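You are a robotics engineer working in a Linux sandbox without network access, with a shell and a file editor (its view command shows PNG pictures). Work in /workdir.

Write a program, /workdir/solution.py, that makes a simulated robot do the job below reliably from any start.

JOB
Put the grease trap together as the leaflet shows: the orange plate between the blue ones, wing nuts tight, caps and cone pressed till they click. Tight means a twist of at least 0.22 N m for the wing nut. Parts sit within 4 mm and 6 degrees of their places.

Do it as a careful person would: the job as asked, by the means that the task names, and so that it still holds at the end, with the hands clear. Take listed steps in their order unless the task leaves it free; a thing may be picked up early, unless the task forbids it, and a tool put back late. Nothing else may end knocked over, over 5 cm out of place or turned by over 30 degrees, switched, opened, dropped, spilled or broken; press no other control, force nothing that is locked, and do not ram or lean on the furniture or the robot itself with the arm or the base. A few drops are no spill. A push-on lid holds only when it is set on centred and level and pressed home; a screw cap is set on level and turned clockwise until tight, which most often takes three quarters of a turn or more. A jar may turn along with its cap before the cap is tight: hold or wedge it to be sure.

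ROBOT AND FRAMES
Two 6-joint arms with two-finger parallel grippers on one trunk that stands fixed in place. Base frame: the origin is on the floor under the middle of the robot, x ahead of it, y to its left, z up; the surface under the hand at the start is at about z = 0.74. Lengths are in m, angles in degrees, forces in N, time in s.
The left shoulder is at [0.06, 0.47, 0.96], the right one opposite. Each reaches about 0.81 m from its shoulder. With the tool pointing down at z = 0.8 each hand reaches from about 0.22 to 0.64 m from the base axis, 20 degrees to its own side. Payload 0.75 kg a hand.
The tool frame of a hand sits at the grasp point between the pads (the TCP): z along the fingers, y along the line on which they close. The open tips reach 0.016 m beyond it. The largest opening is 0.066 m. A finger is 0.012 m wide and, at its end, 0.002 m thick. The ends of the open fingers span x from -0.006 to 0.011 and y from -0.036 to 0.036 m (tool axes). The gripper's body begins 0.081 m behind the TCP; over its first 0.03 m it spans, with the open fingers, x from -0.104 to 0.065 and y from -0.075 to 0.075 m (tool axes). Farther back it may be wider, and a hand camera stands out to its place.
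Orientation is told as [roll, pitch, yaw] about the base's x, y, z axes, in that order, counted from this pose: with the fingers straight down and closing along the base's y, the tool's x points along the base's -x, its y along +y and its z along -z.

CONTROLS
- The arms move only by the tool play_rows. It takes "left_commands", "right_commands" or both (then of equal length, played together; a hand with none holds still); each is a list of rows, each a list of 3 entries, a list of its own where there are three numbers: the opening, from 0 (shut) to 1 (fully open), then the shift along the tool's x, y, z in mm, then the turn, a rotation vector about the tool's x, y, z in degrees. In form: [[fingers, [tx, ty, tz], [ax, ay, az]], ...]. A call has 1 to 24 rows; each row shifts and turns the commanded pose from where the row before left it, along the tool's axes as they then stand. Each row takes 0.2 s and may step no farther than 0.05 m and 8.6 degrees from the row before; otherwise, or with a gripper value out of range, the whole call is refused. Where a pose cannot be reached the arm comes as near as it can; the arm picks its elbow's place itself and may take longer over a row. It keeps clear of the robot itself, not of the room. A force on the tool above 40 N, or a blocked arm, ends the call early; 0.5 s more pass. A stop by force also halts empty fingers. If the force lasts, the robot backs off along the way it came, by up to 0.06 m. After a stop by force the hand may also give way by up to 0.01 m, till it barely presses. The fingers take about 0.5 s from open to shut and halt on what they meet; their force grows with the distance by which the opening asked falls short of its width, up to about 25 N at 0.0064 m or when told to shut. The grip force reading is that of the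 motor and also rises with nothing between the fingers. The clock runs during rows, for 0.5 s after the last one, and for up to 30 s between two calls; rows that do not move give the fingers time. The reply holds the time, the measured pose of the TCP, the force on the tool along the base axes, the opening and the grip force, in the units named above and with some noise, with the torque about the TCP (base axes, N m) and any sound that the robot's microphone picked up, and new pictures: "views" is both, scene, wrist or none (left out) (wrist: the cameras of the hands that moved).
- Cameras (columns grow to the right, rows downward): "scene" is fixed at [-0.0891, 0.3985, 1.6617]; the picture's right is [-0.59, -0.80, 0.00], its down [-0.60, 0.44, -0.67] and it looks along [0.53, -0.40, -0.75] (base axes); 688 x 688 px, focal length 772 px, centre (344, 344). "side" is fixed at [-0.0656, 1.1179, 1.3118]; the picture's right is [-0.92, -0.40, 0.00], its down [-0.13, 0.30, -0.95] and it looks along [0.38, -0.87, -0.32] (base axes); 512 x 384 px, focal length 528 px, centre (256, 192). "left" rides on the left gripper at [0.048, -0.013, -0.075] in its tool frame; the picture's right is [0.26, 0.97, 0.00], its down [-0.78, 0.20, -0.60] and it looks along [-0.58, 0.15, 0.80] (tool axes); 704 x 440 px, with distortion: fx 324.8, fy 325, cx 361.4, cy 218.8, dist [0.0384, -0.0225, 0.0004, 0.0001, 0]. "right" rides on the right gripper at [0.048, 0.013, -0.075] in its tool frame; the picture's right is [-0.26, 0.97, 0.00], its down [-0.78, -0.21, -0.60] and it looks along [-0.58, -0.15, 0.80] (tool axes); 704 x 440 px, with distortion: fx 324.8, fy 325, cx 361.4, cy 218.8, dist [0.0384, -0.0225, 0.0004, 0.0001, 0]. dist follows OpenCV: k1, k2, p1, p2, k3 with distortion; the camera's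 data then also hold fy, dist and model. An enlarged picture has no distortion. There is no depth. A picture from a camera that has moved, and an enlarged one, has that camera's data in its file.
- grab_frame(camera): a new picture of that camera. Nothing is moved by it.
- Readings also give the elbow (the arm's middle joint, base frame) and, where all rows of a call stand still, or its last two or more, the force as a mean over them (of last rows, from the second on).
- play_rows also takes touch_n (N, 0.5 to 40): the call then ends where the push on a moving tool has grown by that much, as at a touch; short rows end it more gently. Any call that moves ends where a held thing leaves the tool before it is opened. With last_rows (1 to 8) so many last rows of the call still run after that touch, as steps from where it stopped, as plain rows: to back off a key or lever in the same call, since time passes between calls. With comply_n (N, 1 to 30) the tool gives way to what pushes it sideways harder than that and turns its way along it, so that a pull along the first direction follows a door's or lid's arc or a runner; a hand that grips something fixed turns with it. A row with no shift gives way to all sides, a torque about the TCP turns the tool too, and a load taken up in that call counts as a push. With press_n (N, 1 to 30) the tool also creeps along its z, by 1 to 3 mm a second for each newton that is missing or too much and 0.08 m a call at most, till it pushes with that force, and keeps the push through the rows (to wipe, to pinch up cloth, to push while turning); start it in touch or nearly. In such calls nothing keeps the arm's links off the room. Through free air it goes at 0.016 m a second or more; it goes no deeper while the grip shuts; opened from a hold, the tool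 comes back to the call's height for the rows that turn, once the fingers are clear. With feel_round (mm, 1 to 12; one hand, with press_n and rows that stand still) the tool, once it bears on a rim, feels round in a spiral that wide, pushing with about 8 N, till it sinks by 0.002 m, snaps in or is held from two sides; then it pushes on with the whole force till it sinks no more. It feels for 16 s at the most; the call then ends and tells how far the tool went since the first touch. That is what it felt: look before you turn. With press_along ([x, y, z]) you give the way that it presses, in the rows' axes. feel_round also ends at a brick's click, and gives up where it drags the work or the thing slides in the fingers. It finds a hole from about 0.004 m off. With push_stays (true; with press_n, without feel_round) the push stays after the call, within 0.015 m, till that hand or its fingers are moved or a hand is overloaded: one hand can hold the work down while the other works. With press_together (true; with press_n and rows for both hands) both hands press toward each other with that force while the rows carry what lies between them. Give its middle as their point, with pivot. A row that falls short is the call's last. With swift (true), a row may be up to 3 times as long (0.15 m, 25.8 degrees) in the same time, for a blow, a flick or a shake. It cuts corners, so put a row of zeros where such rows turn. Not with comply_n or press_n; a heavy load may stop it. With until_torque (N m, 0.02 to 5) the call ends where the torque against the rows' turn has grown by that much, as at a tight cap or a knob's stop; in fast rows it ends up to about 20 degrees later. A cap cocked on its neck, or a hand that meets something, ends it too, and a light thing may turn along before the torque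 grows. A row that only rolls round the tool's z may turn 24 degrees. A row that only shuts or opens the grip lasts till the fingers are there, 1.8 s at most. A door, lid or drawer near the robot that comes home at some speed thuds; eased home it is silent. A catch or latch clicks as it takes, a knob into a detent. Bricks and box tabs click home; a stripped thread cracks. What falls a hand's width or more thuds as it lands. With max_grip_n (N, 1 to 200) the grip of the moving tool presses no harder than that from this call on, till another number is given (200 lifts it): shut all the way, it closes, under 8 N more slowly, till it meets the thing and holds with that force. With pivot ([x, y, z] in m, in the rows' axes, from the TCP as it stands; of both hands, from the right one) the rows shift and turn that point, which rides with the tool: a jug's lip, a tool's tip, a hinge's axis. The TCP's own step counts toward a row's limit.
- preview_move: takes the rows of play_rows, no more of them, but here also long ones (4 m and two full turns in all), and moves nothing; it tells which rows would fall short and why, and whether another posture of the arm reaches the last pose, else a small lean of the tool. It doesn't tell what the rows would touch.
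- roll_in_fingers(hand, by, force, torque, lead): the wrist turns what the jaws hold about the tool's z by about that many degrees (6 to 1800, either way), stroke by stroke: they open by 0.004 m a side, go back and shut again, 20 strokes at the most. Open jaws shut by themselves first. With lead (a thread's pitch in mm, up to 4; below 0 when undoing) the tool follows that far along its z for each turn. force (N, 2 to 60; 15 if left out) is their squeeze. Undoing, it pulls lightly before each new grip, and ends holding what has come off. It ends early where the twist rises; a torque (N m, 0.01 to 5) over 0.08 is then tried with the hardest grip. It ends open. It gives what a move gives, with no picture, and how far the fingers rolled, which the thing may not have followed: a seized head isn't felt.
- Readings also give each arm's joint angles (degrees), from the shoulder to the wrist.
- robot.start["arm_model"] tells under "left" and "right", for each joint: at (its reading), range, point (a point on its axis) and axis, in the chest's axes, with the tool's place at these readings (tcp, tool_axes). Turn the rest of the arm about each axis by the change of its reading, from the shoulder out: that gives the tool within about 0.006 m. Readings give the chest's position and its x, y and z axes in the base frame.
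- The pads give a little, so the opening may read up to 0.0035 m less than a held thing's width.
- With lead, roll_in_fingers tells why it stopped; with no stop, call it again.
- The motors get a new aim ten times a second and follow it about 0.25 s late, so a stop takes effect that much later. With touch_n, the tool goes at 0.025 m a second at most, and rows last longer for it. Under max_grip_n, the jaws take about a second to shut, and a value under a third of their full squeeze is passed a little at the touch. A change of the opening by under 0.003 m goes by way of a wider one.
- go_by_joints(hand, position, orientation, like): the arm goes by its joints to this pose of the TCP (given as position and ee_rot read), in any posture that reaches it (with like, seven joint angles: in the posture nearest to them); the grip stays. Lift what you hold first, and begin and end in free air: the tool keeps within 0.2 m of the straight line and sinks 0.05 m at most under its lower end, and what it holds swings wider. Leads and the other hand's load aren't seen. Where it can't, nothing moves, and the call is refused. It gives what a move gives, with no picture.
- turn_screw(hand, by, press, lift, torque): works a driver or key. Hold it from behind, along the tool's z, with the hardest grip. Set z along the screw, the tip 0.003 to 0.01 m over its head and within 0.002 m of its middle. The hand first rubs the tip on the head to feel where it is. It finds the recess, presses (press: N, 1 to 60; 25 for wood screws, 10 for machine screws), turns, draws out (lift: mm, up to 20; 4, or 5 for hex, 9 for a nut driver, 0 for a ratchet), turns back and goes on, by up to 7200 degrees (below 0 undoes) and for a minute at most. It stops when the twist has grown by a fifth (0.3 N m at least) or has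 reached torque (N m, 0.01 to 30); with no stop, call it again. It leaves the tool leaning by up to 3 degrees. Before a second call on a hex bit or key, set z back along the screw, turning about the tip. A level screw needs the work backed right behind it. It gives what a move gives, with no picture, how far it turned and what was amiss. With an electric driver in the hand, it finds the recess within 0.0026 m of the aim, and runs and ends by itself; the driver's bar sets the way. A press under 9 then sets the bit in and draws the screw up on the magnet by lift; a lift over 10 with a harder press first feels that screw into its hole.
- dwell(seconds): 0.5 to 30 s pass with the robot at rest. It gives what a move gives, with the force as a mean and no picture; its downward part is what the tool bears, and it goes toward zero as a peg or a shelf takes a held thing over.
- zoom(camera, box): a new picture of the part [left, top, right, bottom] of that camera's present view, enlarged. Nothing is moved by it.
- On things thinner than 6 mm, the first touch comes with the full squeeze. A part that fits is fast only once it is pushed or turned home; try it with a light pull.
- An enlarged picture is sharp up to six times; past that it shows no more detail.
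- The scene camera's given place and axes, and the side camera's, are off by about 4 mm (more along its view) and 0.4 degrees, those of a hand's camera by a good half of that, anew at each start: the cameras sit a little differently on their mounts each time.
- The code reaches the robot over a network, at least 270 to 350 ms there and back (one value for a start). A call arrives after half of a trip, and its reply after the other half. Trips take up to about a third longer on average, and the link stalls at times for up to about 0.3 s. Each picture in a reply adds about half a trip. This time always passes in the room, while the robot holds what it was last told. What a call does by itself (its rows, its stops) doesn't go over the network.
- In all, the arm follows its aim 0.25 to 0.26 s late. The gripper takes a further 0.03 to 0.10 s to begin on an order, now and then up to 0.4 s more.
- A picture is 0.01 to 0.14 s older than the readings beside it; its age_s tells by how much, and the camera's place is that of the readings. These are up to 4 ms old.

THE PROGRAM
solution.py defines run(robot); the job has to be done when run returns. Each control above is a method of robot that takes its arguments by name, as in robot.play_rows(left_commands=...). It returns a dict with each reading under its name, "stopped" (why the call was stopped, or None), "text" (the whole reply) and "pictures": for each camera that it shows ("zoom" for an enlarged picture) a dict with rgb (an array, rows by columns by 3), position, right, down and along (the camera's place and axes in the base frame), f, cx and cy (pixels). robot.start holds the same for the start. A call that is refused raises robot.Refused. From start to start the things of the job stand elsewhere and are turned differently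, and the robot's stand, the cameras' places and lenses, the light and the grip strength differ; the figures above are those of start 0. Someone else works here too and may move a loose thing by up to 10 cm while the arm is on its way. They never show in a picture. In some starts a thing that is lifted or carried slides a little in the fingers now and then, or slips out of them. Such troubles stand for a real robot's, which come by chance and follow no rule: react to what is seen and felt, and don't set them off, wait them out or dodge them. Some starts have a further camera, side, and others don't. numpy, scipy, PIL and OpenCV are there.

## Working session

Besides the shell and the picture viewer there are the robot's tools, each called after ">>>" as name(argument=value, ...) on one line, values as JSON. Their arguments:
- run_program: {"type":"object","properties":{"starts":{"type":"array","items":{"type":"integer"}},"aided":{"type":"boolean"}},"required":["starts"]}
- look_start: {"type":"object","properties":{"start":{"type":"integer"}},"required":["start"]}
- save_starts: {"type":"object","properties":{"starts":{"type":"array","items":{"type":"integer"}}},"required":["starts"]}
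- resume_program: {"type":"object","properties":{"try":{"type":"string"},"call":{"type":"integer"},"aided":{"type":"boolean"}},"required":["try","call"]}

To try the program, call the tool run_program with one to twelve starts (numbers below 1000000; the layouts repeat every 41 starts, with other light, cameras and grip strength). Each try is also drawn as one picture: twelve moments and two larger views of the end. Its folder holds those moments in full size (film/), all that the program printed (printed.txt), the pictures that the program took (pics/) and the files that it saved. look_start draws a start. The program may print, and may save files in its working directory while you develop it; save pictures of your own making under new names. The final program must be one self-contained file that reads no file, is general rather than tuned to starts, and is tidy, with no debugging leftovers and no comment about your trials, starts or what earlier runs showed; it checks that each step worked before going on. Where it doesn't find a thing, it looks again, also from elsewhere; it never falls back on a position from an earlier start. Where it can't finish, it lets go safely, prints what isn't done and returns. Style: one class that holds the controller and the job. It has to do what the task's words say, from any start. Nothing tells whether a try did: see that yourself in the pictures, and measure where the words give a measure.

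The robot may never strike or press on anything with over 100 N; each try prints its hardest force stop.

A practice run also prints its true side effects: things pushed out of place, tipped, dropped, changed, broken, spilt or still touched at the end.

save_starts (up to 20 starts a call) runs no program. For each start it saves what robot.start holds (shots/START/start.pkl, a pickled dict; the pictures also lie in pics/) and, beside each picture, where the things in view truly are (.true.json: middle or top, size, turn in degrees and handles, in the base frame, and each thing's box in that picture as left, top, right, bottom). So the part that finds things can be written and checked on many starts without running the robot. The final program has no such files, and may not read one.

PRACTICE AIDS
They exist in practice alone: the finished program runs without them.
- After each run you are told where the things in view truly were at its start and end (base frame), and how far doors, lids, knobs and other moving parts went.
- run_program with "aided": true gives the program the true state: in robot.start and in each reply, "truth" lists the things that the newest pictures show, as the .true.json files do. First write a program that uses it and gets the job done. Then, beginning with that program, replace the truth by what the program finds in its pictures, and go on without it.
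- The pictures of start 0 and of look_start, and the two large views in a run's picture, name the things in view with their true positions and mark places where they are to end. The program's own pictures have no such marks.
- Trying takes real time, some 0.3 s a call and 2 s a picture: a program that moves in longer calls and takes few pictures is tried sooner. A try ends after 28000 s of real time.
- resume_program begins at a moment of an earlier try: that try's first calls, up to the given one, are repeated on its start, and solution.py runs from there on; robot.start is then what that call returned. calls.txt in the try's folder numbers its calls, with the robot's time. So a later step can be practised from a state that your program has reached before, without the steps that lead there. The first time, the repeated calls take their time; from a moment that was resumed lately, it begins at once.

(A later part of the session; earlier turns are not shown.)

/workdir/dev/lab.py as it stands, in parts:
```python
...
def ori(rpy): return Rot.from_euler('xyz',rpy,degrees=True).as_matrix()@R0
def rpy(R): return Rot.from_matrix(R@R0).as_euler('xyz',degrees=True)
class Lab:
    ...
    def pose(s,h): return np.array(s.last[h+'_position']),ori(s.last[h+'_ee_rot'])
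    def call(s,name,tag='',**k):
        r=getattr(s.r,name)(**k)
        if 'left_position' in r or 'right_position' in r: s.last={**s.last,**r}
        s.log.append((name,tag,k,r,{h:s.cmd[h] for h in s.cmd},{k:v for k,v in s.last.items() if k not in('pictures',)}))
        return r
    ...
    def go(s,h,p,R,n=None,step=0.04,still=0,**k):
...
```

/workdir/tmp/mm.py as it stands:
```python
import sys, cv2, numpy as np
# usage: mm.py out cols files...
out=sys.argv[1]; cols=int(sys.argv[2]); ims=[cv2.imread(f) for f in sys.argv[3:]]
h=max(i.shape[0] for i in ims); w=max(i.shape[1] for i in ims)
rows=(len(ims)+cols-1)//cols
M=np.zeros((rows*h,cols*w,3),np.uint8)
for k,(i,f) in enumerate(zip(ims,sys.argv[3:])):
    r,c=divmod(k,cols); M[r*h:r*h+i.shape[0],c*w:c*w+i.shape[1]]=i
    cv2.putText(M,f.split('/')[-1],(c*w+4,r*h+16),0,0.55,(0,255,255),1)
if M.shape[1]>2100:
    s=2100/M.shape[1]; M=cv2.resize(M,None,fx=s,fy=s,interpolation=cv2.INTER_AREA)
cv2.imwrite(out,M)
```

```bash
cd /workdir; head -c 7500 runs/006_start1/printed.txt; python3 - <<'E'
import pickle
L=pickle.load(open('runs/006_start1/log.pkl','rb'))
for e in L:
    if e[0]=='play_rows' and e[3]['clock']>45 and e[3]['clock']<53: print(e[3]['text'][:600]); print()
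E
```

```text
right cmd [ 0.4  -0.18  1.05] [0. 0. 0.] err [-2.3 -2.2 -0.6] [-0.2  0.4 -0.1] F [-7.4, -5.7, -3.7] T [-0.18, 0.07, -0.02] op 0.066 stop None t 1.4 rt 1.9
clock: 1.4
left_position: [0.3401, 0.7016, 1.0684]
left_ee_rot: [-0.9, 1.4, 0.2]
left_wrist_force: [1.3, 1.2, 0.6]
left_torque: [0.02, -0.05, 0.02]
left_opening: 0.0662
left_grasp_force: 0.0
left_joint angles: [-39.5, 1.9, 0.0, 86.1, -0.2, 93.7, -39.3]
left_elbow: [0.1139, 0.5127, 1.2574]
right_position: [0.3977, -0.1822, 1.0494]
right_ee_rot: [-0.2, 0.4, -0.1]
right_wrist_force: [-7.4, -5.7, -3.7]
right_torque: [-0.18, 0.07, -0.02]
right_opening: 0.066
right_grasp_force: 0.2
right_joint angles: [40.4, 17.2, 0.0, 68.8, 0.1, 94.3, 40.5]
right_elbow: [0.1698, -0.3763, 1.2297]
right joints allow a turn about the tool's z of: [130.0, -210.0]
chest position: [0.0002, -0.0001, 0.96]
chest axes: [[1.0, 0.0, 0.0], [0.0, 1.0, 0.0], [0.0, 0.0, 1.0]]
dict_keys(['stopped', 'text', 'clock', 'left_position', 'left_ee_rot', 'left_wrist_force', 'left_torque', 'left_opening', 'left_grasp_force', 'left_joint angles', 'left_elbow', 'right_position', 'right_ee_rot', 'right_wrist_force', 'right_torque', 'right_opening', 'right_grasp_force', 'right_joint angles', 'right_elbow', "right joints allow a turn about the tool's z of", 'chest position', 'chest axes', 'truth', 'pictures'])
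right cmd [ 0.4  -0.18  1.05] [0. 0. 0.] err [-1.8 -1.7 -0.1] [-0.1  0.3 -0.1] F [-7.4, -5.8, -4.0] T [-0.21, 0.07, 0.0] op 0.066 stop None t 2.4 rt 3.2
right cmd [ 0.4  -0.18  1.05] [0. 0. 0.] err [-1.6 -1.4  0.1] [ 0.   0.3 -0.1] F [-6.9, -5.7, -2.2] T [-0.21, 0.09, 0.01] op 0.066 stop None t 3.5 rt 4.5
right cmd [ 0.401 -0.18   1.05 ] [0. 0. 0.] err [-1.8 -0.9  0.2] [0.  0.2 0. ] F [-7.4, -6.1, -4.2] T [-0.04, -0.09, -0.03] op 0.066 stop None t 4.6 rt 5.8
right cmd [ 0.402 -0.18   1.05 ] [0. 0. 0.] err [-1.6 -0.3  0.6] [0.1 0.1 0.1] F [-8.5, -6.9, -4.9] T [0.09, -0.2, -0.02] op 0.066 stop None t 5.7 rt 7.3
right cmd [ 0.403 -0.18   1.05 ] [0. 0. 0.] err [-1.5  0.1  0.4] [0.1 0.1 0.1] F [-8.2, -6.8, -5.0] T [0.12, -0.21, 0.01] op 0.066 stop None t 6.8 rt 9.2
right cmd [ 0.404 -0.18   1.05 ] [0. 0. 0.] err [-2.4  0.2  0.5] [0.1 0.1 0.1] F [-6.5, -6.3, -4.7] T [0.11, -0.19, 0.01] op 0.066 stop None t 7.8 rt 10.4
right cmd [ 0.405 -0.18   1.05 ] [0. 0. 0.] err [-1.7 -0.5 -0.6] [0.1 0.1 0.1] F [-9.1, -6.2, -3.6] T [0.02, -0.15, 0.01] op 0.066 stop None t 8.9 rt 11.8
right cmd [ 0.406 -0.18   1.05 ] [0. 0. 0.] err [-1.4  0.   0.5] [0.1 0.1 0.1] F [-8.9, -7.1, -4.3] T [0.08, -0.25, 0.01] op 0.066 stop None t 10.0 rt 13.1
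right cmd [ 0.405 -0.18   1.05 ] [0. 0. 0.] err [-0.3  0.1  0.6] [0.1 0.1 0.1] F [-4.3, -3.3, -1.8] T [0.01, -0.12, 0.02] op 0.066 stop None t 11.1 rt 14.2
right cmd [ 0.404 -0.18   1.05 ] [0. 0. 0.] err [0.7 0.1 0.6] [0.1 0.1 0.1] F [-0.1, 1.1, 0.9] T [-0.03, -0.02, 0.0] op 0.066 stop None t 12.2 rt 16.4
right cmd [ 0.403 -0.18   1.05 ] [0. 0. 0.] err [1.6 0.  0.4] [0.1 0.1 0.1] F [4.3, 3.3, 3.7] T [-0.13, 0.08, -0.01] op 0.066 stop None t 13.3 rt 17.7
right cmd [ 0.402 -0.18   1.05 ] [0. 0. 0.] err [ 1.7 -0.2 -2.3] [-0.1  0.4  0.1] F [5.7, 5.2, 4.7] T [-0.17, 0.12, -0.01] op 0.066 stop None t 14.4 rt 19.0
right cmd [ 0.401 -0.18   1.05 ] [0. 0. 0.] err [ 2.2  0.2 -2.4] [-0.1  0.4  0.2] F [4.9, 4.0, 2.5] T [-0.11, 0.02, 0.02] op 0.066 stop None t 15.5 rt 20.2
right cmd [ 0.4  -0.18  1.05] [0. 0. 0.] err [ 2.1  0.3 -3.4] [-0.2  0.5  0.1] F [8.0, 6.6, 3.1] T [-0.16, 0.12, 0.0] op 0.066 stop None t 16.5 rt 21.2
right cmd [ 0.399 -0.18   1.05 ] [0. 0. 0.] err [ 2.5  0.5 -4.6] [-0.3  0.7  0.1] F [8.8, 7.2, 3.4] T [-0.14, 0.13, 0.03] op 0.066 stop None t 17.6 rt 23.2
right cmd [ 0.398 -0.18   1.05 ] [0. 0. 0.] err [ 3.2  0.6 -4.7] [-0.3  0.7  0.1] F [7.9, 6.9, 3.1] T [-0.14, 0.14, 0.0] op 0.066 stop None t 18.7 rt 24.7
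right cmd [ 0.398 -0.18   1.052] [0. 0. 0.] err [ 2.5  1.2 -6.7] [-0.3  0.7  0.1] F [6.1, 5.4, 1.5] T [0.04, -0.15, 0.01] op 0.066 stop None t 19.8 rt 26.2
right cmd [ 0.398 -0.18   1.054] [0. 0. 0.] err [ 2.1  0.8 -8.5] [-0.4  0.8  0.1] F [4.6, 3.9, -0.9] T [0.1, -0.17, 0.0] op 0.066 stop None t 20.9 rt 27.2
right cmd [ 0.398 -0.18   1.056] [0. 0. 0.] err [ 1.  -0.1 -9.1] [-0.6  1.   0.1] F [-0.3, -1.3, -4.8] T [0.09, -0.24, 0.01] op 0.066 stop None t 21.9 rt 28.4
right cmd [ 0.398 -0.18   1.058] [0. 0. 0.] err [ 0.8 -0.2 -8.1] [-0.6  1.   0.1] F [-1.0, -1.5, -4.2] T [0.08, -0.17, 0.0] op 0.066 stop None t 23.0 rt 30.3
right cmd [ 0.398 -0.18   1.06 ] [0. 0. 0.] err [ 0.9 -0.2 -7.9] [-0.5  0.9  0.1] F [-1.6, -1.6, -4.3] T [0.11, -0.19, 0.01] op 0.066 stop None t 24.1 rt 31.8
right cmd [ 0.398 -0.18   1.062] [0. 0. 0.] err [ 0.9 -0.1 -7. ] [-0.5  0.8  0.1] F [-2.1, -1.5, -4.8] T [0.03, -0.18, 0.01] op 0.066 stop None t 25.1 rt 33.0
right cmd [ 0.398 -0.18   1.06 ] [0. 0. 0.] err [ 1.2  0.2 -4.7] [-0.4  0.7  0.2] F [4.1, 4.3, 1.9] T [-0.13, 0.14, 0.0] op 0.066 stop None t 26.2 rt 34.3
right cmd [ 0.398 -0.18   1.058] [0. 0. 0.] err [ 1.6  0.7 -4.6] [-0.3  0.6  0.2] F [9.0, 6.2, 3.2] T [-0.17, 0.09, 0.01] op 0.066 stop None t 27.3 rt 35.4
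right cmd [ 0.398 -0.18   1.056] [0. 0. 0.] err [ 1.9  0.9 -3.7] [-0.2  0.6  0.2] F [8.3, 7.2, 4.0] T [-0.2, 0.14, 0.05] op 0.066 stop None t 28.3 rt 37.3
right cmd [ 0.398 -0.18   1.054] [0. 0. 0.] err [ 1.9  1.  -3.8] [-0.2  0.6  0.2] F [7.3, 6.2, 3.8] T [-0.17, 0.12, 0.06] op 0.066 stop None t 29.4 rt 38.2
right cmd [ 0.398 -0.18   1.052] [0. 0. 0.] err [ 1.9  1.2 -3.7] [-0.2  0.6  0.2] F [6.8, 6.5, 3.9] T [-0.15, 0.11, 0.02] op 0.066 stop None t 30.4 rt 39.3
right cmd [ 0.398 -0.18   1.05 ] [0. 0. 0.] err [ 2.1  0.9 -3.3] [-0.2  0.5  0.2] F [8.3, 6.8, 3.9] T [-0.14, 0.16, 0.01] op 0.066 stop None t 31.5 rt 40.4
right cmd [ 0.398 -0.18   1.048] [0. 0. 0.] err [ 2.   1.2 -3.2] [-0.2  0.5  0.2] F [7.1, 6.0, 3.5] T [-0.15, 0.11, 0.03] op 0.066 stop None t 32.5 rt 41.6
right cmd [ 0.398 -0.18   1.046] [0. 0. 0.] err [ 2.1  1.1 -2.7] [-0.2  0.5  0.2] F [8.2, 5.8, 3.4] T [-0.14, 0.14, 0.02] op 0.066 stop None t 33.7 rt 43.6
right cmd [ 0.398 -0.18   1.046] [0.  0.  0.5] err [ 1.9  1.1 -3.8] [-0.2  0.6 -0.1] F [6.6, 5.9, 4.0] T [-0.02, 0.16, -0.03] op 0.066 stop None t 34.7 rt 44.6
right cmd [ 0.398 -0.18   1.046] [0. 0. 1.] err [ 1.8  1.  -3.8] [-0.2  0.6 -0.3] F [5.2, 4.5, 1.4] T [0.06, 0.06, 0.02] op 0.066 stop None t 35.8 rt 45.6
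right cmd [ 0.398 -0.18   1.046] [0.  0.  1.5] err [ 1.7  0.9 -3.8] [-0.2  0.6 -0.4] F [5.1, 5.6, 1.2] T [0.06, 0.09, -0.01] op 0.066 stop None t 36.9 rt 47.1
right cmd [ 0.398 -0.18   1.046] [0. 0. 2.] err [ 1.6  0.9 -3.7] [-0.2  0.6 -0.4] F [3.4, 2.7, -1.6] T [0.18, -0.1, -0.03] op 0.066 stop None t 37.9 rt 48.5
right cmd [ 0.398 -0.18   1.046] [0.  0.  2.5] err [ 1.5  0.8 -3.6] [-0.2  0.6 -0.5] F [2.9, 3.2, -0.4] T [0.21, -0.1, 0.0] op 0.066 stop None t 38.9 rt 50.1
right cmd [ 0.398 -0.18   1.046] [0.5 0.  2.5] err [ 2.1  1.8 -4.7] [-0.4  0.5  0.1] F [8.5, 7.7, 4.0] T [-0.24, 0.09, -0.03] op 0.066 stop None t 40.1 rt 51.1
right cmd [ 0.398 -0.18   1.046] [1.  0.  2.5] err [ 1.2  1.9 -6.5] [-0.8  0.5  0.1] F [9.2, 8.6, 3.3] T [-0.17, 0.09, 0.01] op 0.066 stop None t 41.1 rt 52.1
right cmd [ 0.398 -0.18   1.046] [1.5 0.  2.5] err [ 1.3  2.2 -6.4] [-0.7  0.8  0.2] F [10.6, 8.4, 2.6] T [-0.21, 0.08, -0.02] op 0.066 stop None t 42.2 rt 53.1
right cmd [ 0.398 -0.18   1.046] [2.  0.  2.5] err [ 1.8  1.9 -5. ] [-0.3  0.7  0.1] F [9.7, 8.7, 3.0] T [-0.25, 0.05, 0.02] op 0.066 stop None t 43.3 rt 54.1
right cmd [ 0.398 -0.18   1.046] [2.5 0.  2.5] err [ 0.8  1.7 -5.7] [-0.6  0clock: 46.1
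left_position: [0.3398, 0.7015, 1.0685]
left_ee_rot: [-1.0, 1.4, 0.2]
left_wrist_force: [0.1, 0.7, 0.0]
left_torque: [-0.02, 0.03, 0.01]
left_opening: 0.0662
left_grasp_force: 0.1
left_joint angles: [-39.5, 1.9, 0.0, 86.1, -0.2, 93.7, -39.3]
left_elbow: [0.1139, 0.5127, 1.2574]
right_position: [0.4433, -0.0703, 1.0082]
right_ee_rot: [0.7, -0.1, 0.4]
right_wrist_force: [-6.6, -7.4, -2.8]
right_torque: [0.16, -0.04, 0.06]
right_opening: 0.066
right_grasp_force: 0.1
right_joint angles: [46.1, 51.4, 0.0, 17.6, 0.5, 110.4, 45.7]
right_elbow: [0.249, -0.2746, 1.1014]
right hand out of re

clock: 48.1
left_position: [0.3398, 0.7015, 1.0685]
left_ee_rot: [-1.0, 1.4, 0.2]
left_wrist_force: [0.7, 0.0, -0.1]
left_torque: [0.01, 0.02, -0.01]
left_opening: 0.0662
left_grasp_force: 0.0
left_joint angles: [-39.5, 1.9, 0.0, 86.1, -0.2, 93.7, -39.3]
left_elbow: [0.1139, 0.5127, 1.2574]
right_position: [0.4431, -0.07, 0.995]
right_ee_rot: [-0.3, 1.1, 0.5]
right_wrist_force: [-0.8, -1.2, -3.1]
right_torque: [0.04, -0.19, -0.07]
right_opening: 0.066
right_grasp_force: 0.0
right_joint angles: [46.0, 52.3, 0.0, 18.6, 0.6, 110.2, 45.7]
right_elbow: [0.2486, -0.2733, 1.0962]
right hand out of re

clock: 51.9
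left_position: [0.3398, 0.7014, 1.0685]
left_ee_rot: [-1.0, 1.4, 0.2]
left_wrist_force: [-0.4, -0.9, -0.2]
left_torque: [0.0, -0.01, -0.03]
left_opening: 0.0662
left_grasp_force: 0.1
left_joint angles: [-39.5, 1.9, 0.0, 86.1, -0.2, 93.7, -39.3]
left_elbow: [0.1139, 0.5127, 1.2574]
right_position: [0.4424, -0.1673, 0.9989]
right_ee_rot: [-20.6, -11.7, 62.1]
right_wrist_force: [7.5, 7.6, 0.7]
right_torque: [0.01, 0.16, -0.08]
right_opening: 0.066
right_grasp_force: 0.1
right_joint angles: [45.0, 14.5, 0.0, 85.8, -18.2, 63.7, -9.3]
right_elbow: [0.1524, -0.3777, 1.2342]
right joints a
```

```bash
cd /workdir; python3 - <<'E'
import pickle, numpy as np, json
L=pickle.load(open('runs/006_start1/log.pkl','rb'))
for e in L:
    if e[0]=='play_rows' and e[3]['clock']>45 and e[3]['clock']<50: print([l for l in e[3]['text'].split('\n') if 'reach' in l or 'allow' in l])
from collections import Counter
c=Counter(); sh=Counter()
for i in range(60):
    s=pickle.load(open(f'shots/{i}/start.pkl','rb'))
    sh[(tuple(s['arm_model']['left']['point'][1]),tuple(s['arm_model']['right']['point'][1]),round(s['chest position'][2],2))]+=1
    T={}
    import glob
    for f in glob.glob(f'shots/{i}/pics/*.true.json'):
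        for t in json.load(open(f))['things']: T[t['name']]=t
    if i<41 and 'grease trap tank' in T: c[tuple(T['grease trap tank']['centre'])]+=1
    if i in(3,35): print({k:(v['centre'],v['size'],v['yaw']) for k,v in T.items() if k.split()[-1] in('block','tank','leaflet')}, list(T))
    p=s['pictures']['scene']
    if i<12 or i in(41,42): print(i,p['position'],p['f'],p['rgb'].shape,'side' in s['pictures'] and s['pictures']['side']['position'], s['pictures']['left']['f'],s['pictures']['left']['cx'],s['pictures']['left']['cy'],s['pictures']['left']['rgb'].shape,s['left_position'],s['right_position'])
print(sh); print(sorted(c.items()))
E
ls runs/006_start1/pics | head -40 | tr '\n' ' '; cd runs/006_start1/pics; python3 /workdir/tmp/mm.py /workdir/tmp/m.png 2 001_right.png 002_zoom.png 011_right.png 012_zoom.png
```

```text
['right hand out of reach, approached as far as the arm can: row 4 (row 4: the arm is stretched; short by 0.022 m and 1.0 degrees)', "right joints allow a turn about the tool's z of: [130.0, -220.0]"]
['right hand out of reach, approached as far as the arm can: row 1 (row 1: the arm is stretched; short by 0.017 m and 6.0 degrees)', "right joints allow a turn about the tool's z of: [130.0, -220.0]"]
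0 [-0.0891  0.3985  1.6617] 772.4 (688, 688, 3) [-0.0656  1.1179  1.3118] 324.8 361.4 218.8 (440, 704, 3) [0.3138, 0.1633, 1.0954] [0.3332, -0.1152, 1.0278]
1 [-0.0249  0.726   1.7733] 672.7 (688, 688, 3) [-0.1875 -1.3152  1.4218] 324.8 361.4 218.8 (440, 704, 3) [0.3399, 0.7017, 1.0684] [0.3027, -0.1824, 1.1011]
2 [ 0.3619 -0.9076  1.5933] 685.1 (688, 688, 3) [0.0822 0.7814 1.3287] 324.8 361.4 218.8 (440, 704, 3) [0.3311, 0.1205, 1.0114] [0.3284, -0.1285, 0.9893]
{'grease trap tank': ([0.535, -0.05, 0.808], [0.336, 0.15, 0.137], -90.0), 'slotted drying block': ([0.634, 0.302, 0.767], [0.16, 0.15, 0.055], -127.0)} ['baffle plate', 'weir plate', 'scrap basket', 'standpipe', 'trap lid', 'pipe cap', 'wing nut', 'inlet cone', 'vent cap', 'grease trap tank', 'slotted drying block']
3 [-0.1776  0.6239  1.9638] 896.2 (688, 688, 3) [ 0.0621 -0.9772  1.3375] 324.8 361.4 218.8 (440, 704, 3) [0.363, 0.2068, 1.0303] [0.3321, -0.1191, 1.0344]
4 [-0.038  -1.2023  1.6771] 832.5 (688, 688, 3) [-0.1119 -2.1869  1.6905] 324.8 361.4 218.8 (440, 704, 3) [0.2996, 0.7433, 1.0668] [0.3368, -0.1061, 1.0321]
5 [0.2318 0.7942 1.4234] 876.4 (688, 688, 3) [ 0.6124 -1.0093  1.1439] 324.8 361.4 218.8 (440, 704, 3) [0.364, 0.2058, 1.0447] [0.3242, -0.1388, 0.9895]
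6 [-0.1173  0.9266  2.0514] 879.8 (688, 688, 3) [-0.1073 -0.8853  1.2977] 324.8 361.4 218.8 (440, 704, 3) [0.3444, 0.6948, 1.025] [0.3217, -0.1451, 1.0539]
7 [-0.1907  0.7808  2.0975] 906.2 (688, 688, 3) [ 0.1987 -1.1563  1.1758] 324.8 361.4 218.8 (440, 704, 3) [0.3805, 0.6373, 0.9805] [0.3945, -0.3069, 1.0882]
8 [ 0.2384 -0.9465  1.4806] 675.5 (688, 688, 3) [0.3637 0.7418 1.3297] 324.8 361.4 218.8 (440, 704, 3) [0.3276, 0.1293, 1.0477] [0.3744, -0.1829, 0.9897]
9 [ 0.0783 -0.7966  2.0506] 851.1 (688, 688, 3) [0.1777 0.8701 1.3215] 324.8 361.4 218.8 (440, 704, 3) [0.309, 0.1725, 1.0866] [0.3457, -0.067, 0.9883]
10 [ 0.3303 -0.6443  1.6969] 603.8 (688, 688, 3) [-5.0000e-04  7.5020e-01  1.2692e+00] 324.8 361.4 218.8 (440, 704, 3) [0.326, 0.1348, 1.0388] [0.3344, -0.1116, 1.0215]
11 [-0.0202  0.8048  1.7543] 682.5 (688, 688, 3) [ 0.2484 -1.032   1.195 ] 324.8 361.4 218.8 (440, 704, 3) [0.3065, 0.7355, 1.0238] [0.3227, -0.142, 1.0154]
{} ['baffle plate', 'weir plate', 'scrap basket', 'standpipe', 'trap lid', 'pipe cap', 'wing nut', 'inlet cone', 'vent cap']
41 [ 0.0705 -0.84    2.0715] 868.6 (688, 688, 3) [ 0.1993 -0.9683  1.3325] 324.8 361.4 218.8 (440, 704, 3) [0.3056, 0.7351, 0.9802] [0.343, -0.0809, 1.0331]
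42 [ 0.0501 -0.9537  1.521 ] 818.0 (688, 688, 3) [-0.155  -1.7941  1.3326] 324.8 361.4 218.8 (440, 704, 3) [0.3403, 0.7016, 1.068] [0.3136, -0.162, 1.0472]
Counter({((0.06, 0.47, 0.0), (0.06, -0.47, 0.0), 0.96): 60})
[((0.485, -0.15, 0.808), 1), ((0.485, -0.05, 0.808), 1), ((0.535, -0.15, 0.808), 1), ((0.535, -0.05, 0.808), 12), ((0.535, 0.0, 0.808), 2), ((0.535, 0.05, 0.808), 2), ((0.585, -0.15, 0.808), 1), ((0.585, -0.1, 0.808), 6), ((0.585, -0.05, 0.808), 4), ((0.585, 0.0, 0.808), 5), ((0.585, 0.05, 0.808), 2), ((0.635, -0.1, 0.808), 2), ((0.635, -0.05, 0.808), 1)]
000_left.json 000_left.png 000_right.json 000_right.png 000_scene.json 000_scene.png 000_side.json 000_side.png 051_right.json 051_right.png 052_zoom.json 052_zoom.png 054_right.json 054_right.png 056_zoom.json 056_zoom.png 058_right.json 058_right.png 059_zoom.json 059_zoom.png 062_right.json 062_right.png 063_zoom.json 063_zoom.png 065_right.json 065_right.png 066_zoom.json 066_zoom.png 069_right.json 069_right.png 070_zoom.json 070_zoom.png 072_right.json 072_right.png 073_zoom.json 073_zoom.png 076_right.json 076_right.png 077_zoom.json 077_zoom.png [ WARN:0@0.016] global loadsave.cpp:275 findDecoder imread_('001_right.png'): can't open/read file: check file path/integrity
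[ WARN:0@0.016] global loadsave.cpp:275 findDecoder imread_('002_zoom.png'): can't open/read file: check file path/integrity
[ WARN:0@0.016] global loadsave.cpp:275 findDecoder imread_('011_right.png'): can't open/read file: check file path/integrity
[ WARN:0@0.016] global loadsave.cpp:275 findDecoder imread_('012_zoom.png'): can't open/read file: check file path/integrity
Traceback (most recent call last):
  File "/workdir/tmp/mm.py", line 4, in <module>
    h=max(i.shape[0] for i in ims); w=max(i.shape[1] for i in ims)
  File "/workdir/tmp/mm.py", line 4, in <genexpr>
    h=max(i.shape[0] for i in ims); w=max(i.shape[1] for i in ims)
          ^^^^^^^
AttributeError: 'NoneType' object has no attribute 'shape'
```

View /workdir/tmp/m.png

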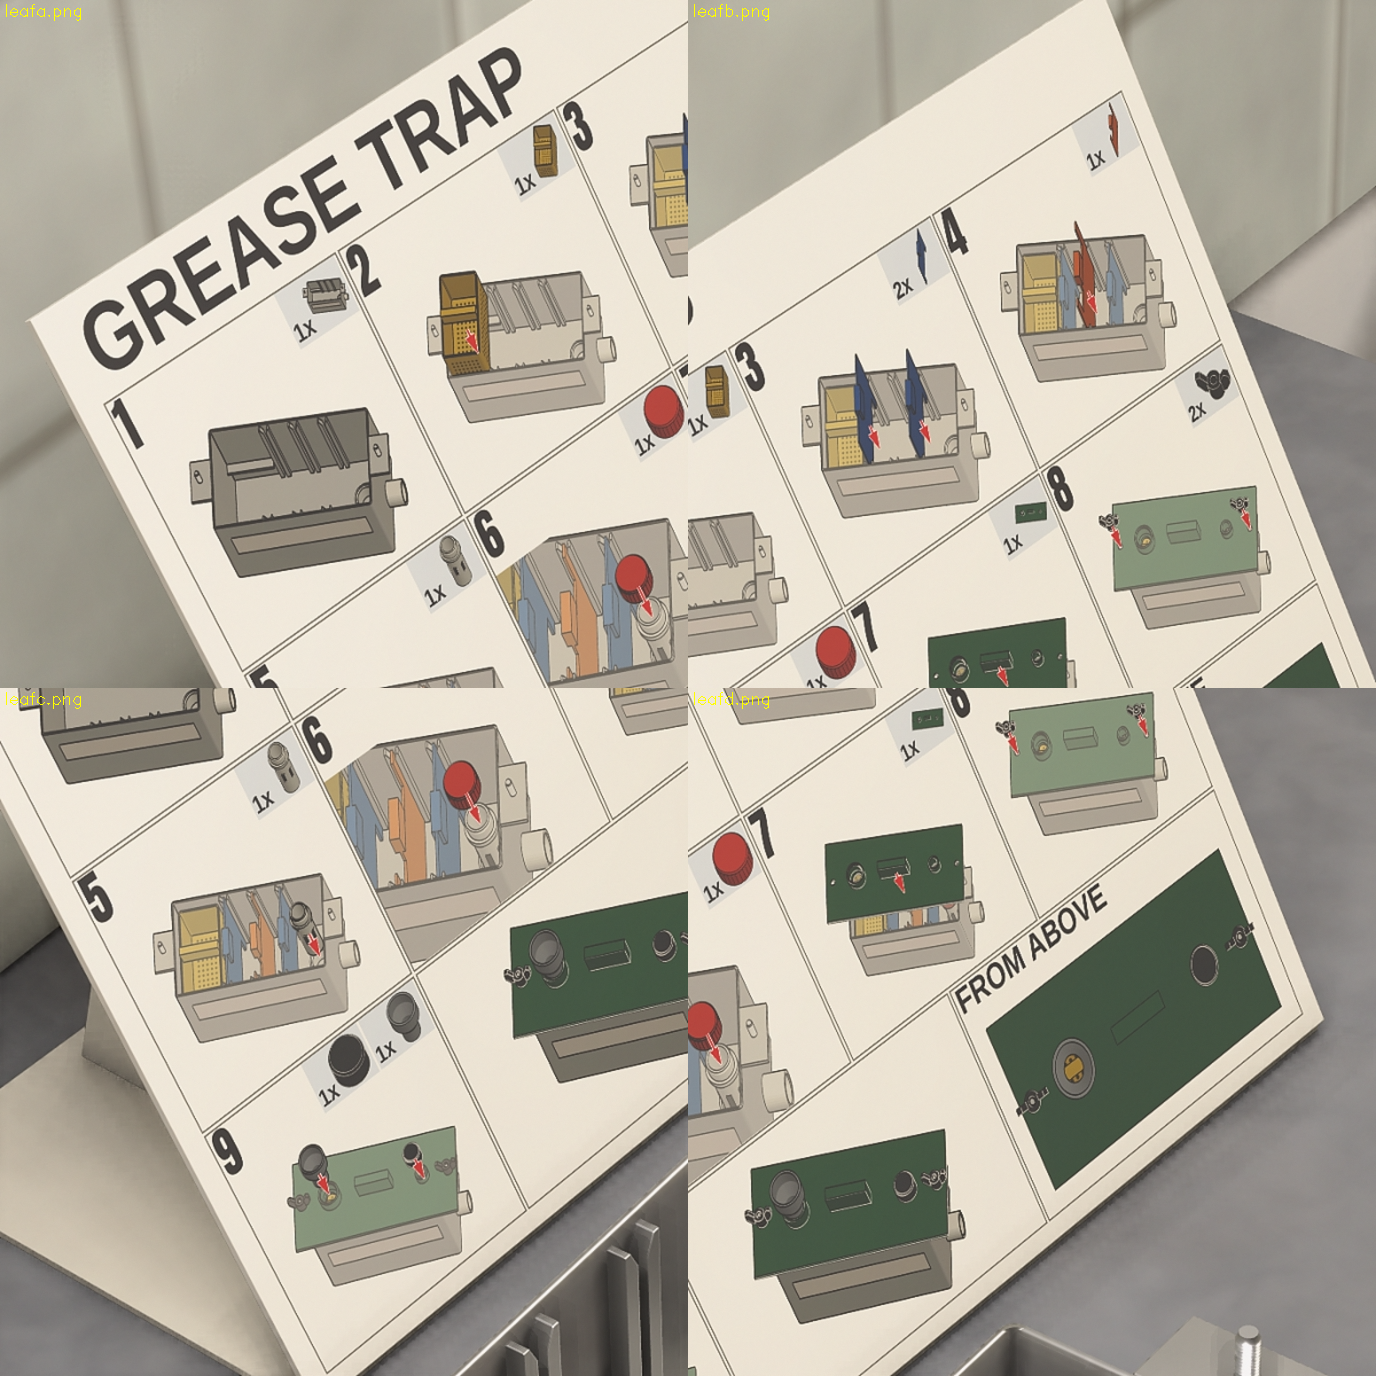

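```bash
cd /workdir; cat > dev/kin.py <<'E'
import numpy as np
from scipy.spatial.transform import Rotation as Rot
# joints: waist, shoulder, elbow, forearm roll, wrist pitch, wrist roll (degrees)
def rx(a): c,s=np.cos(a),np.sin(a); return np.array([[1,0,0],[0,c,-s],[0,s,c]])
def ry(a): c,s=np.cos(a),np.sin(a); return np.array([[c,0,s],[0,1,0],[-s,0,c]])
def rz(a): c,s=np.cos(a),np.sin(a); return np.array([[c,-s,0],[s,c,0],[0,0,1]])
SG={'left':-1,'right':1}
TOOL=np.array([[0,0,1.],[0,1,0],[-1,0,0]])
LT=0.1997
def fk(h,q,full=False):
    s=SG[h]; q=np.radians(q)
    sh=np.array([0.06,-0.47*s,0.96])
    R1=rz(s*q[0]); R2=R1@ry(q[1]); el=sh+R2@[0.06,0,0.3]
    R3=R2@ry(q[2]-np.pi/2); wr=el+R3@[0.3,0,0]
    R4=R3@rx(s*q[3]); R5=R4@ry(q[4]); R6=R5@rx(s*q[5])
    R=R6@TOOL; p=wr+R[:,2]*LT
    if full: return p,R,[sh,sh,el,el,wr,wr],[s*R1[:,2],R2[:,1],R3[:,1],s*R4[:,0],R5[:,1],s*R6[:,0]]
    return p,R
def ik(h,p,R):
    s=SG[h]; w=p-R[:,2]*LT-np.array([0.06,-0.47*s,0.96])
    az=np.arctan2(w[1],w[0]); r=np.hypot(w[0],w[1]); d=np.linalg.norm(w); a=np.hypot(.06,.3); b=.3
    if d>a+b: return None
    bend=np.arccos(np.clip((d*d-a*a-b*b)/(2*a*b),-1,1)); off=np.arctan2(.06,.3)
    q1=np.arctan2(r,w[2])-np.arctan2(b*np.sin(bend),a+b*np.cos(bend))-off; q2=bend+off
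    M=(rz(az)@ry(q1+q2-np.pi/2)).T@R@TOOL.T
    q4=np.arccos(np.clip(M[0,0],-1,1)); q3=np.arctan2(M[1,0],-M[2,0]); q5=np.arctan2(M[0,1],M[0,2])
    return np.degrees([s*az,q1,q2,s*q3,q4,s*q5])
def jq(r,h): return np.delete(np.array(r[h+'_joint angles']),2)
E
python3 - <<'E'
import sys; sys.path.insert(0,'dev')
from kin import *; from lab import ori,rpy
import pickle
L=pickle.load(open('runs/006_start1/log.pkl','rb'))
for e in [e for e in L if e[0]=='play_rows'][-9:]:
  for h in('right','left')[:1+(e[3]['clock']>66)]:
    r=e[3]; q=jq(r,h); p,R=fk(h,q)
    print(q,((p-r[h+'_position'])*1000).round(1),(rpy(R)-r[h+'_ee_rot']).round(1), ik(h,np.array(r[h+'_position']),ori(r[h+'_ee_rot'])).round(1))
E
cd runs/006_start1/pics; python3 /workdir/tmp/mm.py /workdir/tmp/m.png 2 051_right.png 052_zoom.png 072_right.png 073_zoom.png
cd /workdir; cat > solution.py <<'E'
import sys; sys.path.insert(0,'/workdir/dev')
from lab import *
def run(robot):
    L=Lab(robot)
    h='right'
    L.grip[h]=0
    L.go(h,[0.50,-0.26,0.93],[0,0,0])
    L.go(h,[0.49,-0.23,0.83],[0,0,0])
    for i in range(14):
        r=L.go(h,[0.49,-0.215+0.004*i,0.83],[0,0,0])
        if r['stopped'] or abs(r['right_wrist_force'][1])>28: break
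    r=L.call('grab_frame',camera='scene')
    print([t for t in r['truth'] if 'tank' in t['name']] if isinstance(r['truth'],list) else r['truth'])
    L.go(h,[0.49,-0.25,0.83],[0,0,0])
    L.go(h,[0.49,-0.25,0.93],[0,0,0])
E
```

```text
[39.9 17.2 70.7  1.9 91.6 37.2] [ 0.3  0.5 -0. ] [-0.1  0.   0.2] [39.9 17.  71.   1.9 91.4 37.3]
[ 46.1  51.4  17.6   0.5 110.4  45.7] [-0.3  0.7 -0.1] [0.1 0.  0.2] [ 46.   51.2  18.    0.4 110.3  45.8]
[ 46.   52.3  18.6   0.6 110.2  45.7] [ 0.1 -0.3 -0.5] [-0.1  0.1 -0. ] [ 46.   52.2  18.7   0.6 110.1  45.7]
[ 45.   14.5  85.8 -18.2  63.7  -9.3] [ 0.1  0.7 -0.3] [0.  0.1 0.1] [ 45.   14.3  86.  -18.2  63.6  -9.2]
[ 51.7  14.4  92.7 -50.6  49.8 -12.1] [0.2 0.5 0.2] [-0.   0.1  0.1] [ 51.7  14.3  92.9 -50.6  49.7 -11.9]
[ 50.3  34.6  53.6 -19.1  75.9 -38. ] [ 0.2  0.  -0.1] [-0.   0.1  0. ] [ 50.3  34.5  53.7 -19.1  75.8 -37.9]
[ 57.2  56.1  15.9 -20.   93.4  52.8] [-0.1  0.3 -0.3] [0.  0.1 0. ] [ 57.2  55.7  16.6 -20.1  93.1  52.9]
[ 43.6  17.3  87.3 -19.1  59.1  51. ] [ 0.4 -0.2  0.2] [-0.1  0.1 -0. ] [ 43.7  17.2  87.5 -19.2  58.9  51.1]
[37.  28.4 64.7  0.6 86.7 36.5] [-0.1  0.7  0.5] [0.  0.1 0.1] [37.  28.3 65.   0.5 86.4 36.5]
[-39.5   1.9  86.1  -0.2  93.7 -39.3] [0.5 0.5 0.1] [ 0.1  0.  -0. ] [-39.5   1.8  86.3  -0.1  93.7 -39.3]
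```

View /workdir/tmp/m.png

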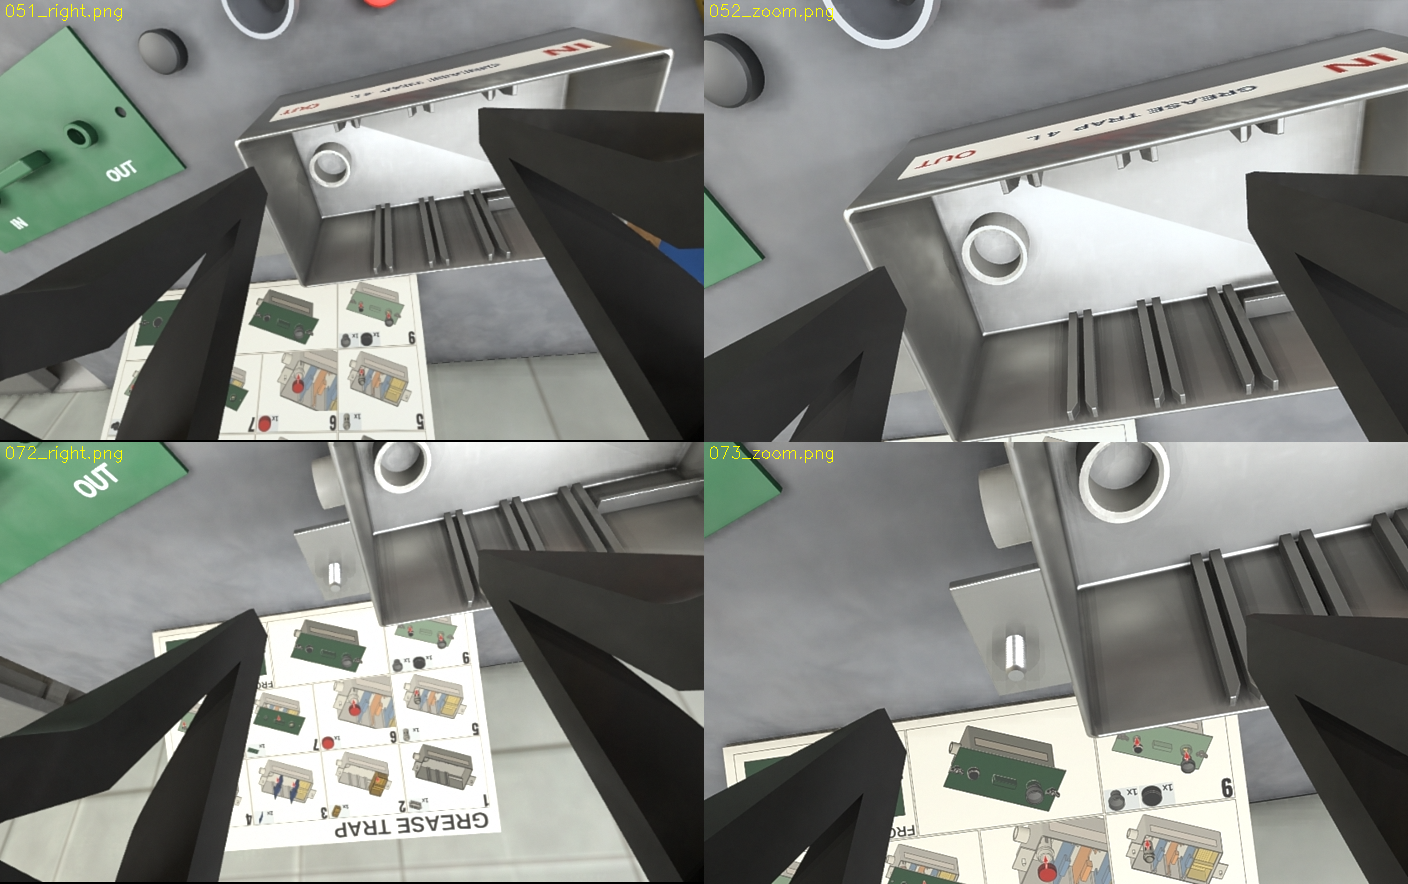

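>>> run_program(starts=[1], aided=true)

```text
start 1: the program ran to its end; ended at 23 s after 19 calls; force stops 0; side effects: none; picture: runs/007_start1/film.png
truly, at the start (base frame, m): baffle plate middle [0.657, 0.241, 0.801], turned -90.0 degrees; weir plate middle [0.657, 0.296, 0.801], turned -90.0 degrees; baffle plate middle [0.657, 0.186, 0.801], turned -90.0 degrees; scrap basket middle [0.437, 0.202, 0.774], turned 120.0 degrees; standpipe middle [0.386, 0.011, 0.782], turned 63.0 degrees; trap lid middle [0.474, -0.497, 0.756], turned 102.0 degrees; pipe cap middle [0.391, -0.068, 0.748], turned 117.0 degrees; wing nut middle [0.325, -0.075, 0.752], turned 171.0 degrees; wing nut middle [0.332, -0.25, 0.752], turned -97.0 degrees; inlet cone middle [0.385, -0.154, 0.768], turned 98.0 degrees; vent cap middle [0.402, -0.27, 0.749], turned -143.0 degrees; grease trap tank middle [0.535, -0.05, 0.808], turned -90.0 degrees
truly, at the end (base frame, m): baffle plate middle [0.657, 0.241, 0.801], turned -90.0 degrees; weir plate middle [0.657, 0.296, 0.801], turned -90.0 degrees; baffle plate middle [0.657, 0.186, 0.801], turned -90.0 degrees; scrap basket middle [0.437, 0.202, 0.774], turned 120.0 degrees; standpipe middle [0.386, 0.011, 0.782], turned 63.0 degrees; trap lid middle [0.474, -0.497, 0.756], turned 102.0 degrees; pipe cap middle [0.391, -0.068, 0.748], turned 117.0 degrees; wing nut middle [0.325, -0.075, 0.752], turned 171.0 degrees; wing nut middle [0.332, -0.25, 0.752], turned -97.0 degrees; inlet cone middle [0.385, -0.154, 0.768], turned 98.0 degrees; vent cap middle [0.402, -0.27, 0.749], turned -143.0 degrees; grease trap tank middle [0.542, -0.036, 0.808], turned -87.0 degrees; grease trap leaflet middle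 [0.799, -0.296, 0.873], turned -93.0 degrees
5.4] [-0.6  0.5 -2.6] F [-16.6, -17.2, 10.0] T [0.66, -0.51, -0.08] op 0.0 stop None t 6.0 rt 6.4
right cmd [ 0.49  -0.207  0.83 ] [0. 0. 0.] err [  8.7 -26.9   5. ] [-0.9  0.7 -2.9] F [-19.3, -19.7, 11.6] T [0.78, -0.53, -0.05] op 0.0 stop None t 7.2 rt 9.2
right cmd [ 0.49  -0.203  0.83 ] [0. 0. 0.] err [ 10.2 -31.3   4.8] [-1.1  0.7 -2.9] F [-19.7, -20.6, 11.4] T [0.86, -0.52, 0.0] op 0.0 stop None t 8.2 rt 10.9
right cmd [ 0.49  -0.199  0.83 ] [0. 0. 0.] err [ 12.5 -34.8   4.8] [-1.2  0.7 -3.2] F [-20.1, -21.5, 12.5] T [0.85, -0.54, -0.01] op 0.0 stop None t 9.2 rt 12.7
right cmd [ 0.49  -0.195  0.83 ] [0. 0. 0.] err [ 14.3 -38.1   4.5] [-1.3  0.6 -3.6] F [-20.9, -22.4, 11.4] T [0.89, -0.6, -0.02] op 0.0 stop None t 10.2 rt 14.4
right cmd [ 0.49  -0.191  0.83 ] [0. 0. 0.] err [ 17.2 -40.7   4.8] [-1.3  0.5 -4. ] F [-17.8, -22.8, 10.3] T [0.85, -0.53, -0.02] op 0.0 stop None t 11.3 rt 15.9
right cmd [ 0.49  -0.187  0.83 ] [0. 0. 0.] err [ 18.5 -44.1   5.1] [-1.4  0.7 -4.4] F [-17.3, -23.8, 11.7] T [0.83, -0.54, -0.02] op 0.0 stop None t 12.4 rt 18.6
right cmd [ 0.49  -0.183  0.83 ] [0. 0. 0.] err [ 20.4 -46.8   4.9] [-1.5  0.7 -4.7] F [-19.8, -24.5, 12.1] T [0.9, -0.54, -0.04] op 0.0 stop None t 13.6 rt 20.3
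right cmd [ 0.49  -0.179  0.83 ] [0. 0. 0.] err [ 23.  -49.2   4.9] [-1.5  0.5 -5. ] F [-17.4, -25.1, 10.6] T [0.87, -0.48, -0.04] op 0.0 stop None t 14.6 rt 22.0
right cmd [ 0.49  -0.175  0.83 ] [0. 0. 0.] err [ 24.6 -52.    4.7] [-1.5  0.4 -5.3] F [-17.1, -24.7, 10.8] T [0.87, -0.5, -0.05] op 0.0 stop None t 15.7 rt 23.2
right cmd [ 0.49  -0.171  0.83 ] [0. 0. 0.] err [ 26.8 -54.2   4.7] [-1.5  0.3 -5.8] F [-17.4, -26.1, 9.8] T [0.84, -0.49, -0.04] op 0.0 stop None t 16.9 rt 24.7
right cmd [ 0.49  -0.167  0.83 ] [0. 0. 0.] err [ 28.6 -56.1   4.8] [-1.6  0.3 -6. ] F [-16.9, -25.9, 10.1] T [0.86, -0.45, -0.08] op 0.0 stop None t 17.9 rt 26.6
right cmd [ 0.49  -0.163  0.83 ] [0. 0. 0.] err [ 30.7 -57.8   4.8] [-1.6  0.2 -6.3] F [-14.9, -25.0, 9.7] T [0.82, -0.44, -0.08] op 0.0 stop None t 19.1 rt 27.9
[{'name': 'grease trap tank', 'centre': [0.542, -0.036, 0.808], 'size': [0.336, 0.15, 0.137], 'yaw': -87.0, 'tilt': 0, 'foot_top_z': [0.74, 0.877]}]
right cmd [ 0.49 -0.25  0.83] [0. 0. 0.] err [-0.9  0.2 -7.5] [-0.3  1.2 -0.3] F [11.2, 4.6, -2.9] T [-0.11, 0.15, -0.01] op 0.0 stop None t 21.1 rt 32.1
right cmd [ 0.49 -0.25  0.93] [0. 0. 0.] err [ -3.6  -0.6 -13.1] [-0.4  1.6 -0.1] F [1.2, 0.8, -4.8] T [0.02, -0.14, 0.0] op 0.0 stop None t 22.6 rt 33.5
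```

```bash
cd /workdir; cat > solution.py <<'E'
import sys; sys.path.insert(0,'/workdir/dev')
from lab import *
def run(robot):
    L=Lab(robot)
    h='right'
    L.go(h,[0.535,-0.16,0.93],[0,0,90])
    L.go(h,[0.535,-0.16,0.85],[0,0,90])
    for i in range(5):
        r=L.go(h,[0.535,-0.19-0.025*i,0.85],[0,0,90],step=0.005,still=2)
        if r['stopped']: break
    r=L.call('grab_frame',camera='scene')
    print([t for t in r['truth'] if 'tank' in t['name']])
    p,R=L.pose(h)
    L.go(h,p+[0,0.02,0],[0,0,90])
    L.go(h,p+[0,0.02,0.1],[0,0,90])
E
```

```text
(no output)
```

>>> run_program(starts=[1], aided=true)

```text
start 1: the program ran to its end; ended at 20 s after 10 calls; force stops 0; side effects: none; picture: runs/008_start1/film.png
truly, at the start (base frame, m): baffle plate middle [0.657, 0.241, 0.801], turned -90.0 degrees; weir plate middle [0.657, 0.296, 0.801], turned -90.0 degrees; baffle plate middle [0.657, 0.186, 0.801], turned -90.0 degrees; scrap basket middle [0.437, 0.202, 0.774], turned 120.0 degrees; standpipe middle [0.386, 0.011, 0.782], turned 63.0 degrees; trap lid middle [0.474, -0.497, 0.756], turned 102.0 degrees; pipe cap middle [0.391, -0.068, 0.748], turned 117.0 degrees; wing nut middle [0.325, -0.075, 0.752], turned 171.0 degrees; wing nut middle [0.332, -0.25, 0.752], turned -97.0 degrees; inlet cone middle [0.385, -0.154, 0.768], turned 98.0 degrees; vent cap middle [0.402, -0.27, 0.749], turned -143.0 degrees; grease trap tank middle [0.535, -0.05, 0.808], turned -90.0 degrees
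truly, at the end (base frame, m): baffle plate middle [0.657, 0.241, 0.801], turned -90.0 degrees; weir plate middle [0.657, 0.296, 0.801], turned -90.0 degrees; baffle plate middle [0.657, 0.186, 0.801], turned -90.0 degrees; scrap basket middle [0.437, 0.202, 0.774], turned 120.0 degrees; standpipe middle [0.386, 0.011, 0.782], turned 63.0 degrees; trap lid middle [0.474, -0.497, 0.756], turned 102.0 degrees; pipe cap middle [0.391, -0.068, 0.748], turned 117.0 degrees; wing nut middle [0.325, -0.075, 0.752], turned 171.0 degrees; wing nut middle [0.332, -0.25, 0.752], turned -97.0 degrees; inlet cone middle [0.385, -0.154, 0.768], turned 98.0 degrees; vent cap middle [0.402, -0.27, 0.749], turned -143.0 degrees; grease trap tank middle [0.516, -0.082, 0.808], turned -85.0 degrees; grease trap leaflet middle [0.799, -0.296, 0.873], turned -93.0 degrees
right cmd [ 0.535 -0.16   0.93 ] [ 0.  0. 90.] err [-0.4 -1.2 -0.1] [-0.2  0.1 -0.2] F [-14.1, -8.6, -3.2] T [0.06, -0.18, -0.01] op 0.066 stop None t 3.2 rt 3.7
right cmd [ 0.535 -0.16   0.85 ] [ 0.  0. 90.] err [1.7 0.5 4.6] [ 0.2 -0.4 -0.1] F [1.3, 1.1, 2.1] T [-0.17, 0.11, 0.01] op 0.066 stop None t 4.9 rt 5.6
right cmd [ 0.535 -0.19   0.85 ] [ 0.  0. 90.] err [-10.5  26.8  -6.4] [ 1.2  0.3 -0.2] F [18.7, 20.4, -1.5] T [-0.44, 0.2, -0.38] op 0.0644 stop None t 7.4 rt 9.3
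right cmd [ 0.535 -0.215  0.85 ] [ 0.  0. 90.] err [-18.7  44.8  -1.9] [2.  0.2 0. ] F [15.8, 22.6, 1.4] T [-0.45, 0.31, -0.64] op 0.0651 stop None t 9.7 rt 13.6
right cmd [ 0.535 -0.24   0.85 ] [ 0.  0. 90.] err [-22.3  56.9   1.8] [2.7 0.  1.2] F [11.0, 22.5, 3.2] T [-0.3, 0.28, -0.55] op 0.0649 stop None t 11.9 rt 16.9
right cmd [ 0.535 -0.265  0.85 ] [ 0.  0. 90.] err [-25.4  66.5   4.8] [ 3.  -0.2  4.1] F [6.3, 24.3, 5.9] T [-0.26, 0.3, -0.27] op 0.0655 stop None t 14.4 rt 20.8
right cmd [ 0.535 -0.29   0.85 ] [ 0.  0. 90.] err [-27.3  81.2   5.4] [ 3.3 -0.2  5.4] F [-7.0, -4.1, -0.3] T [0.04, -0.17, 0.04] op 0.0659 stop stopped in row 6 (right hand): the arm was blocked (hand on something outside); the commanded pose is now the measured one t 16.4 rt 24.8
[{'name': 'grease trap tank', 'centre': [0.515, -0.091, 0.808], 'size': [0.336, 0.15, 0.137], 'yaw': -82.0, 'tilt': 0, 'foot_top_z': [0.74, 0.877]}]
right cmd [ 0.5077 -0.1888  0.8554] [ 0.  0. 90.] err [-15.6  36.1   7.9] [0.7 0.4 5.8] F [-13.5, -21.7, -0.8] T [-0.1, -0.01, 0.57] op 0.0659 stop None t 18.4 rt 29.0
right cmd [ 0.5077 -0.1888  0.9554] [ 0.  0. 90.] err [-36.9  71.7  -0.1] [2.3 0.6 5.5] F [0.0, 0.6, -4.2] T [0.08, -0.17, -0.01] op 0.0659 stop None t 20.1 rt 31.8
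```

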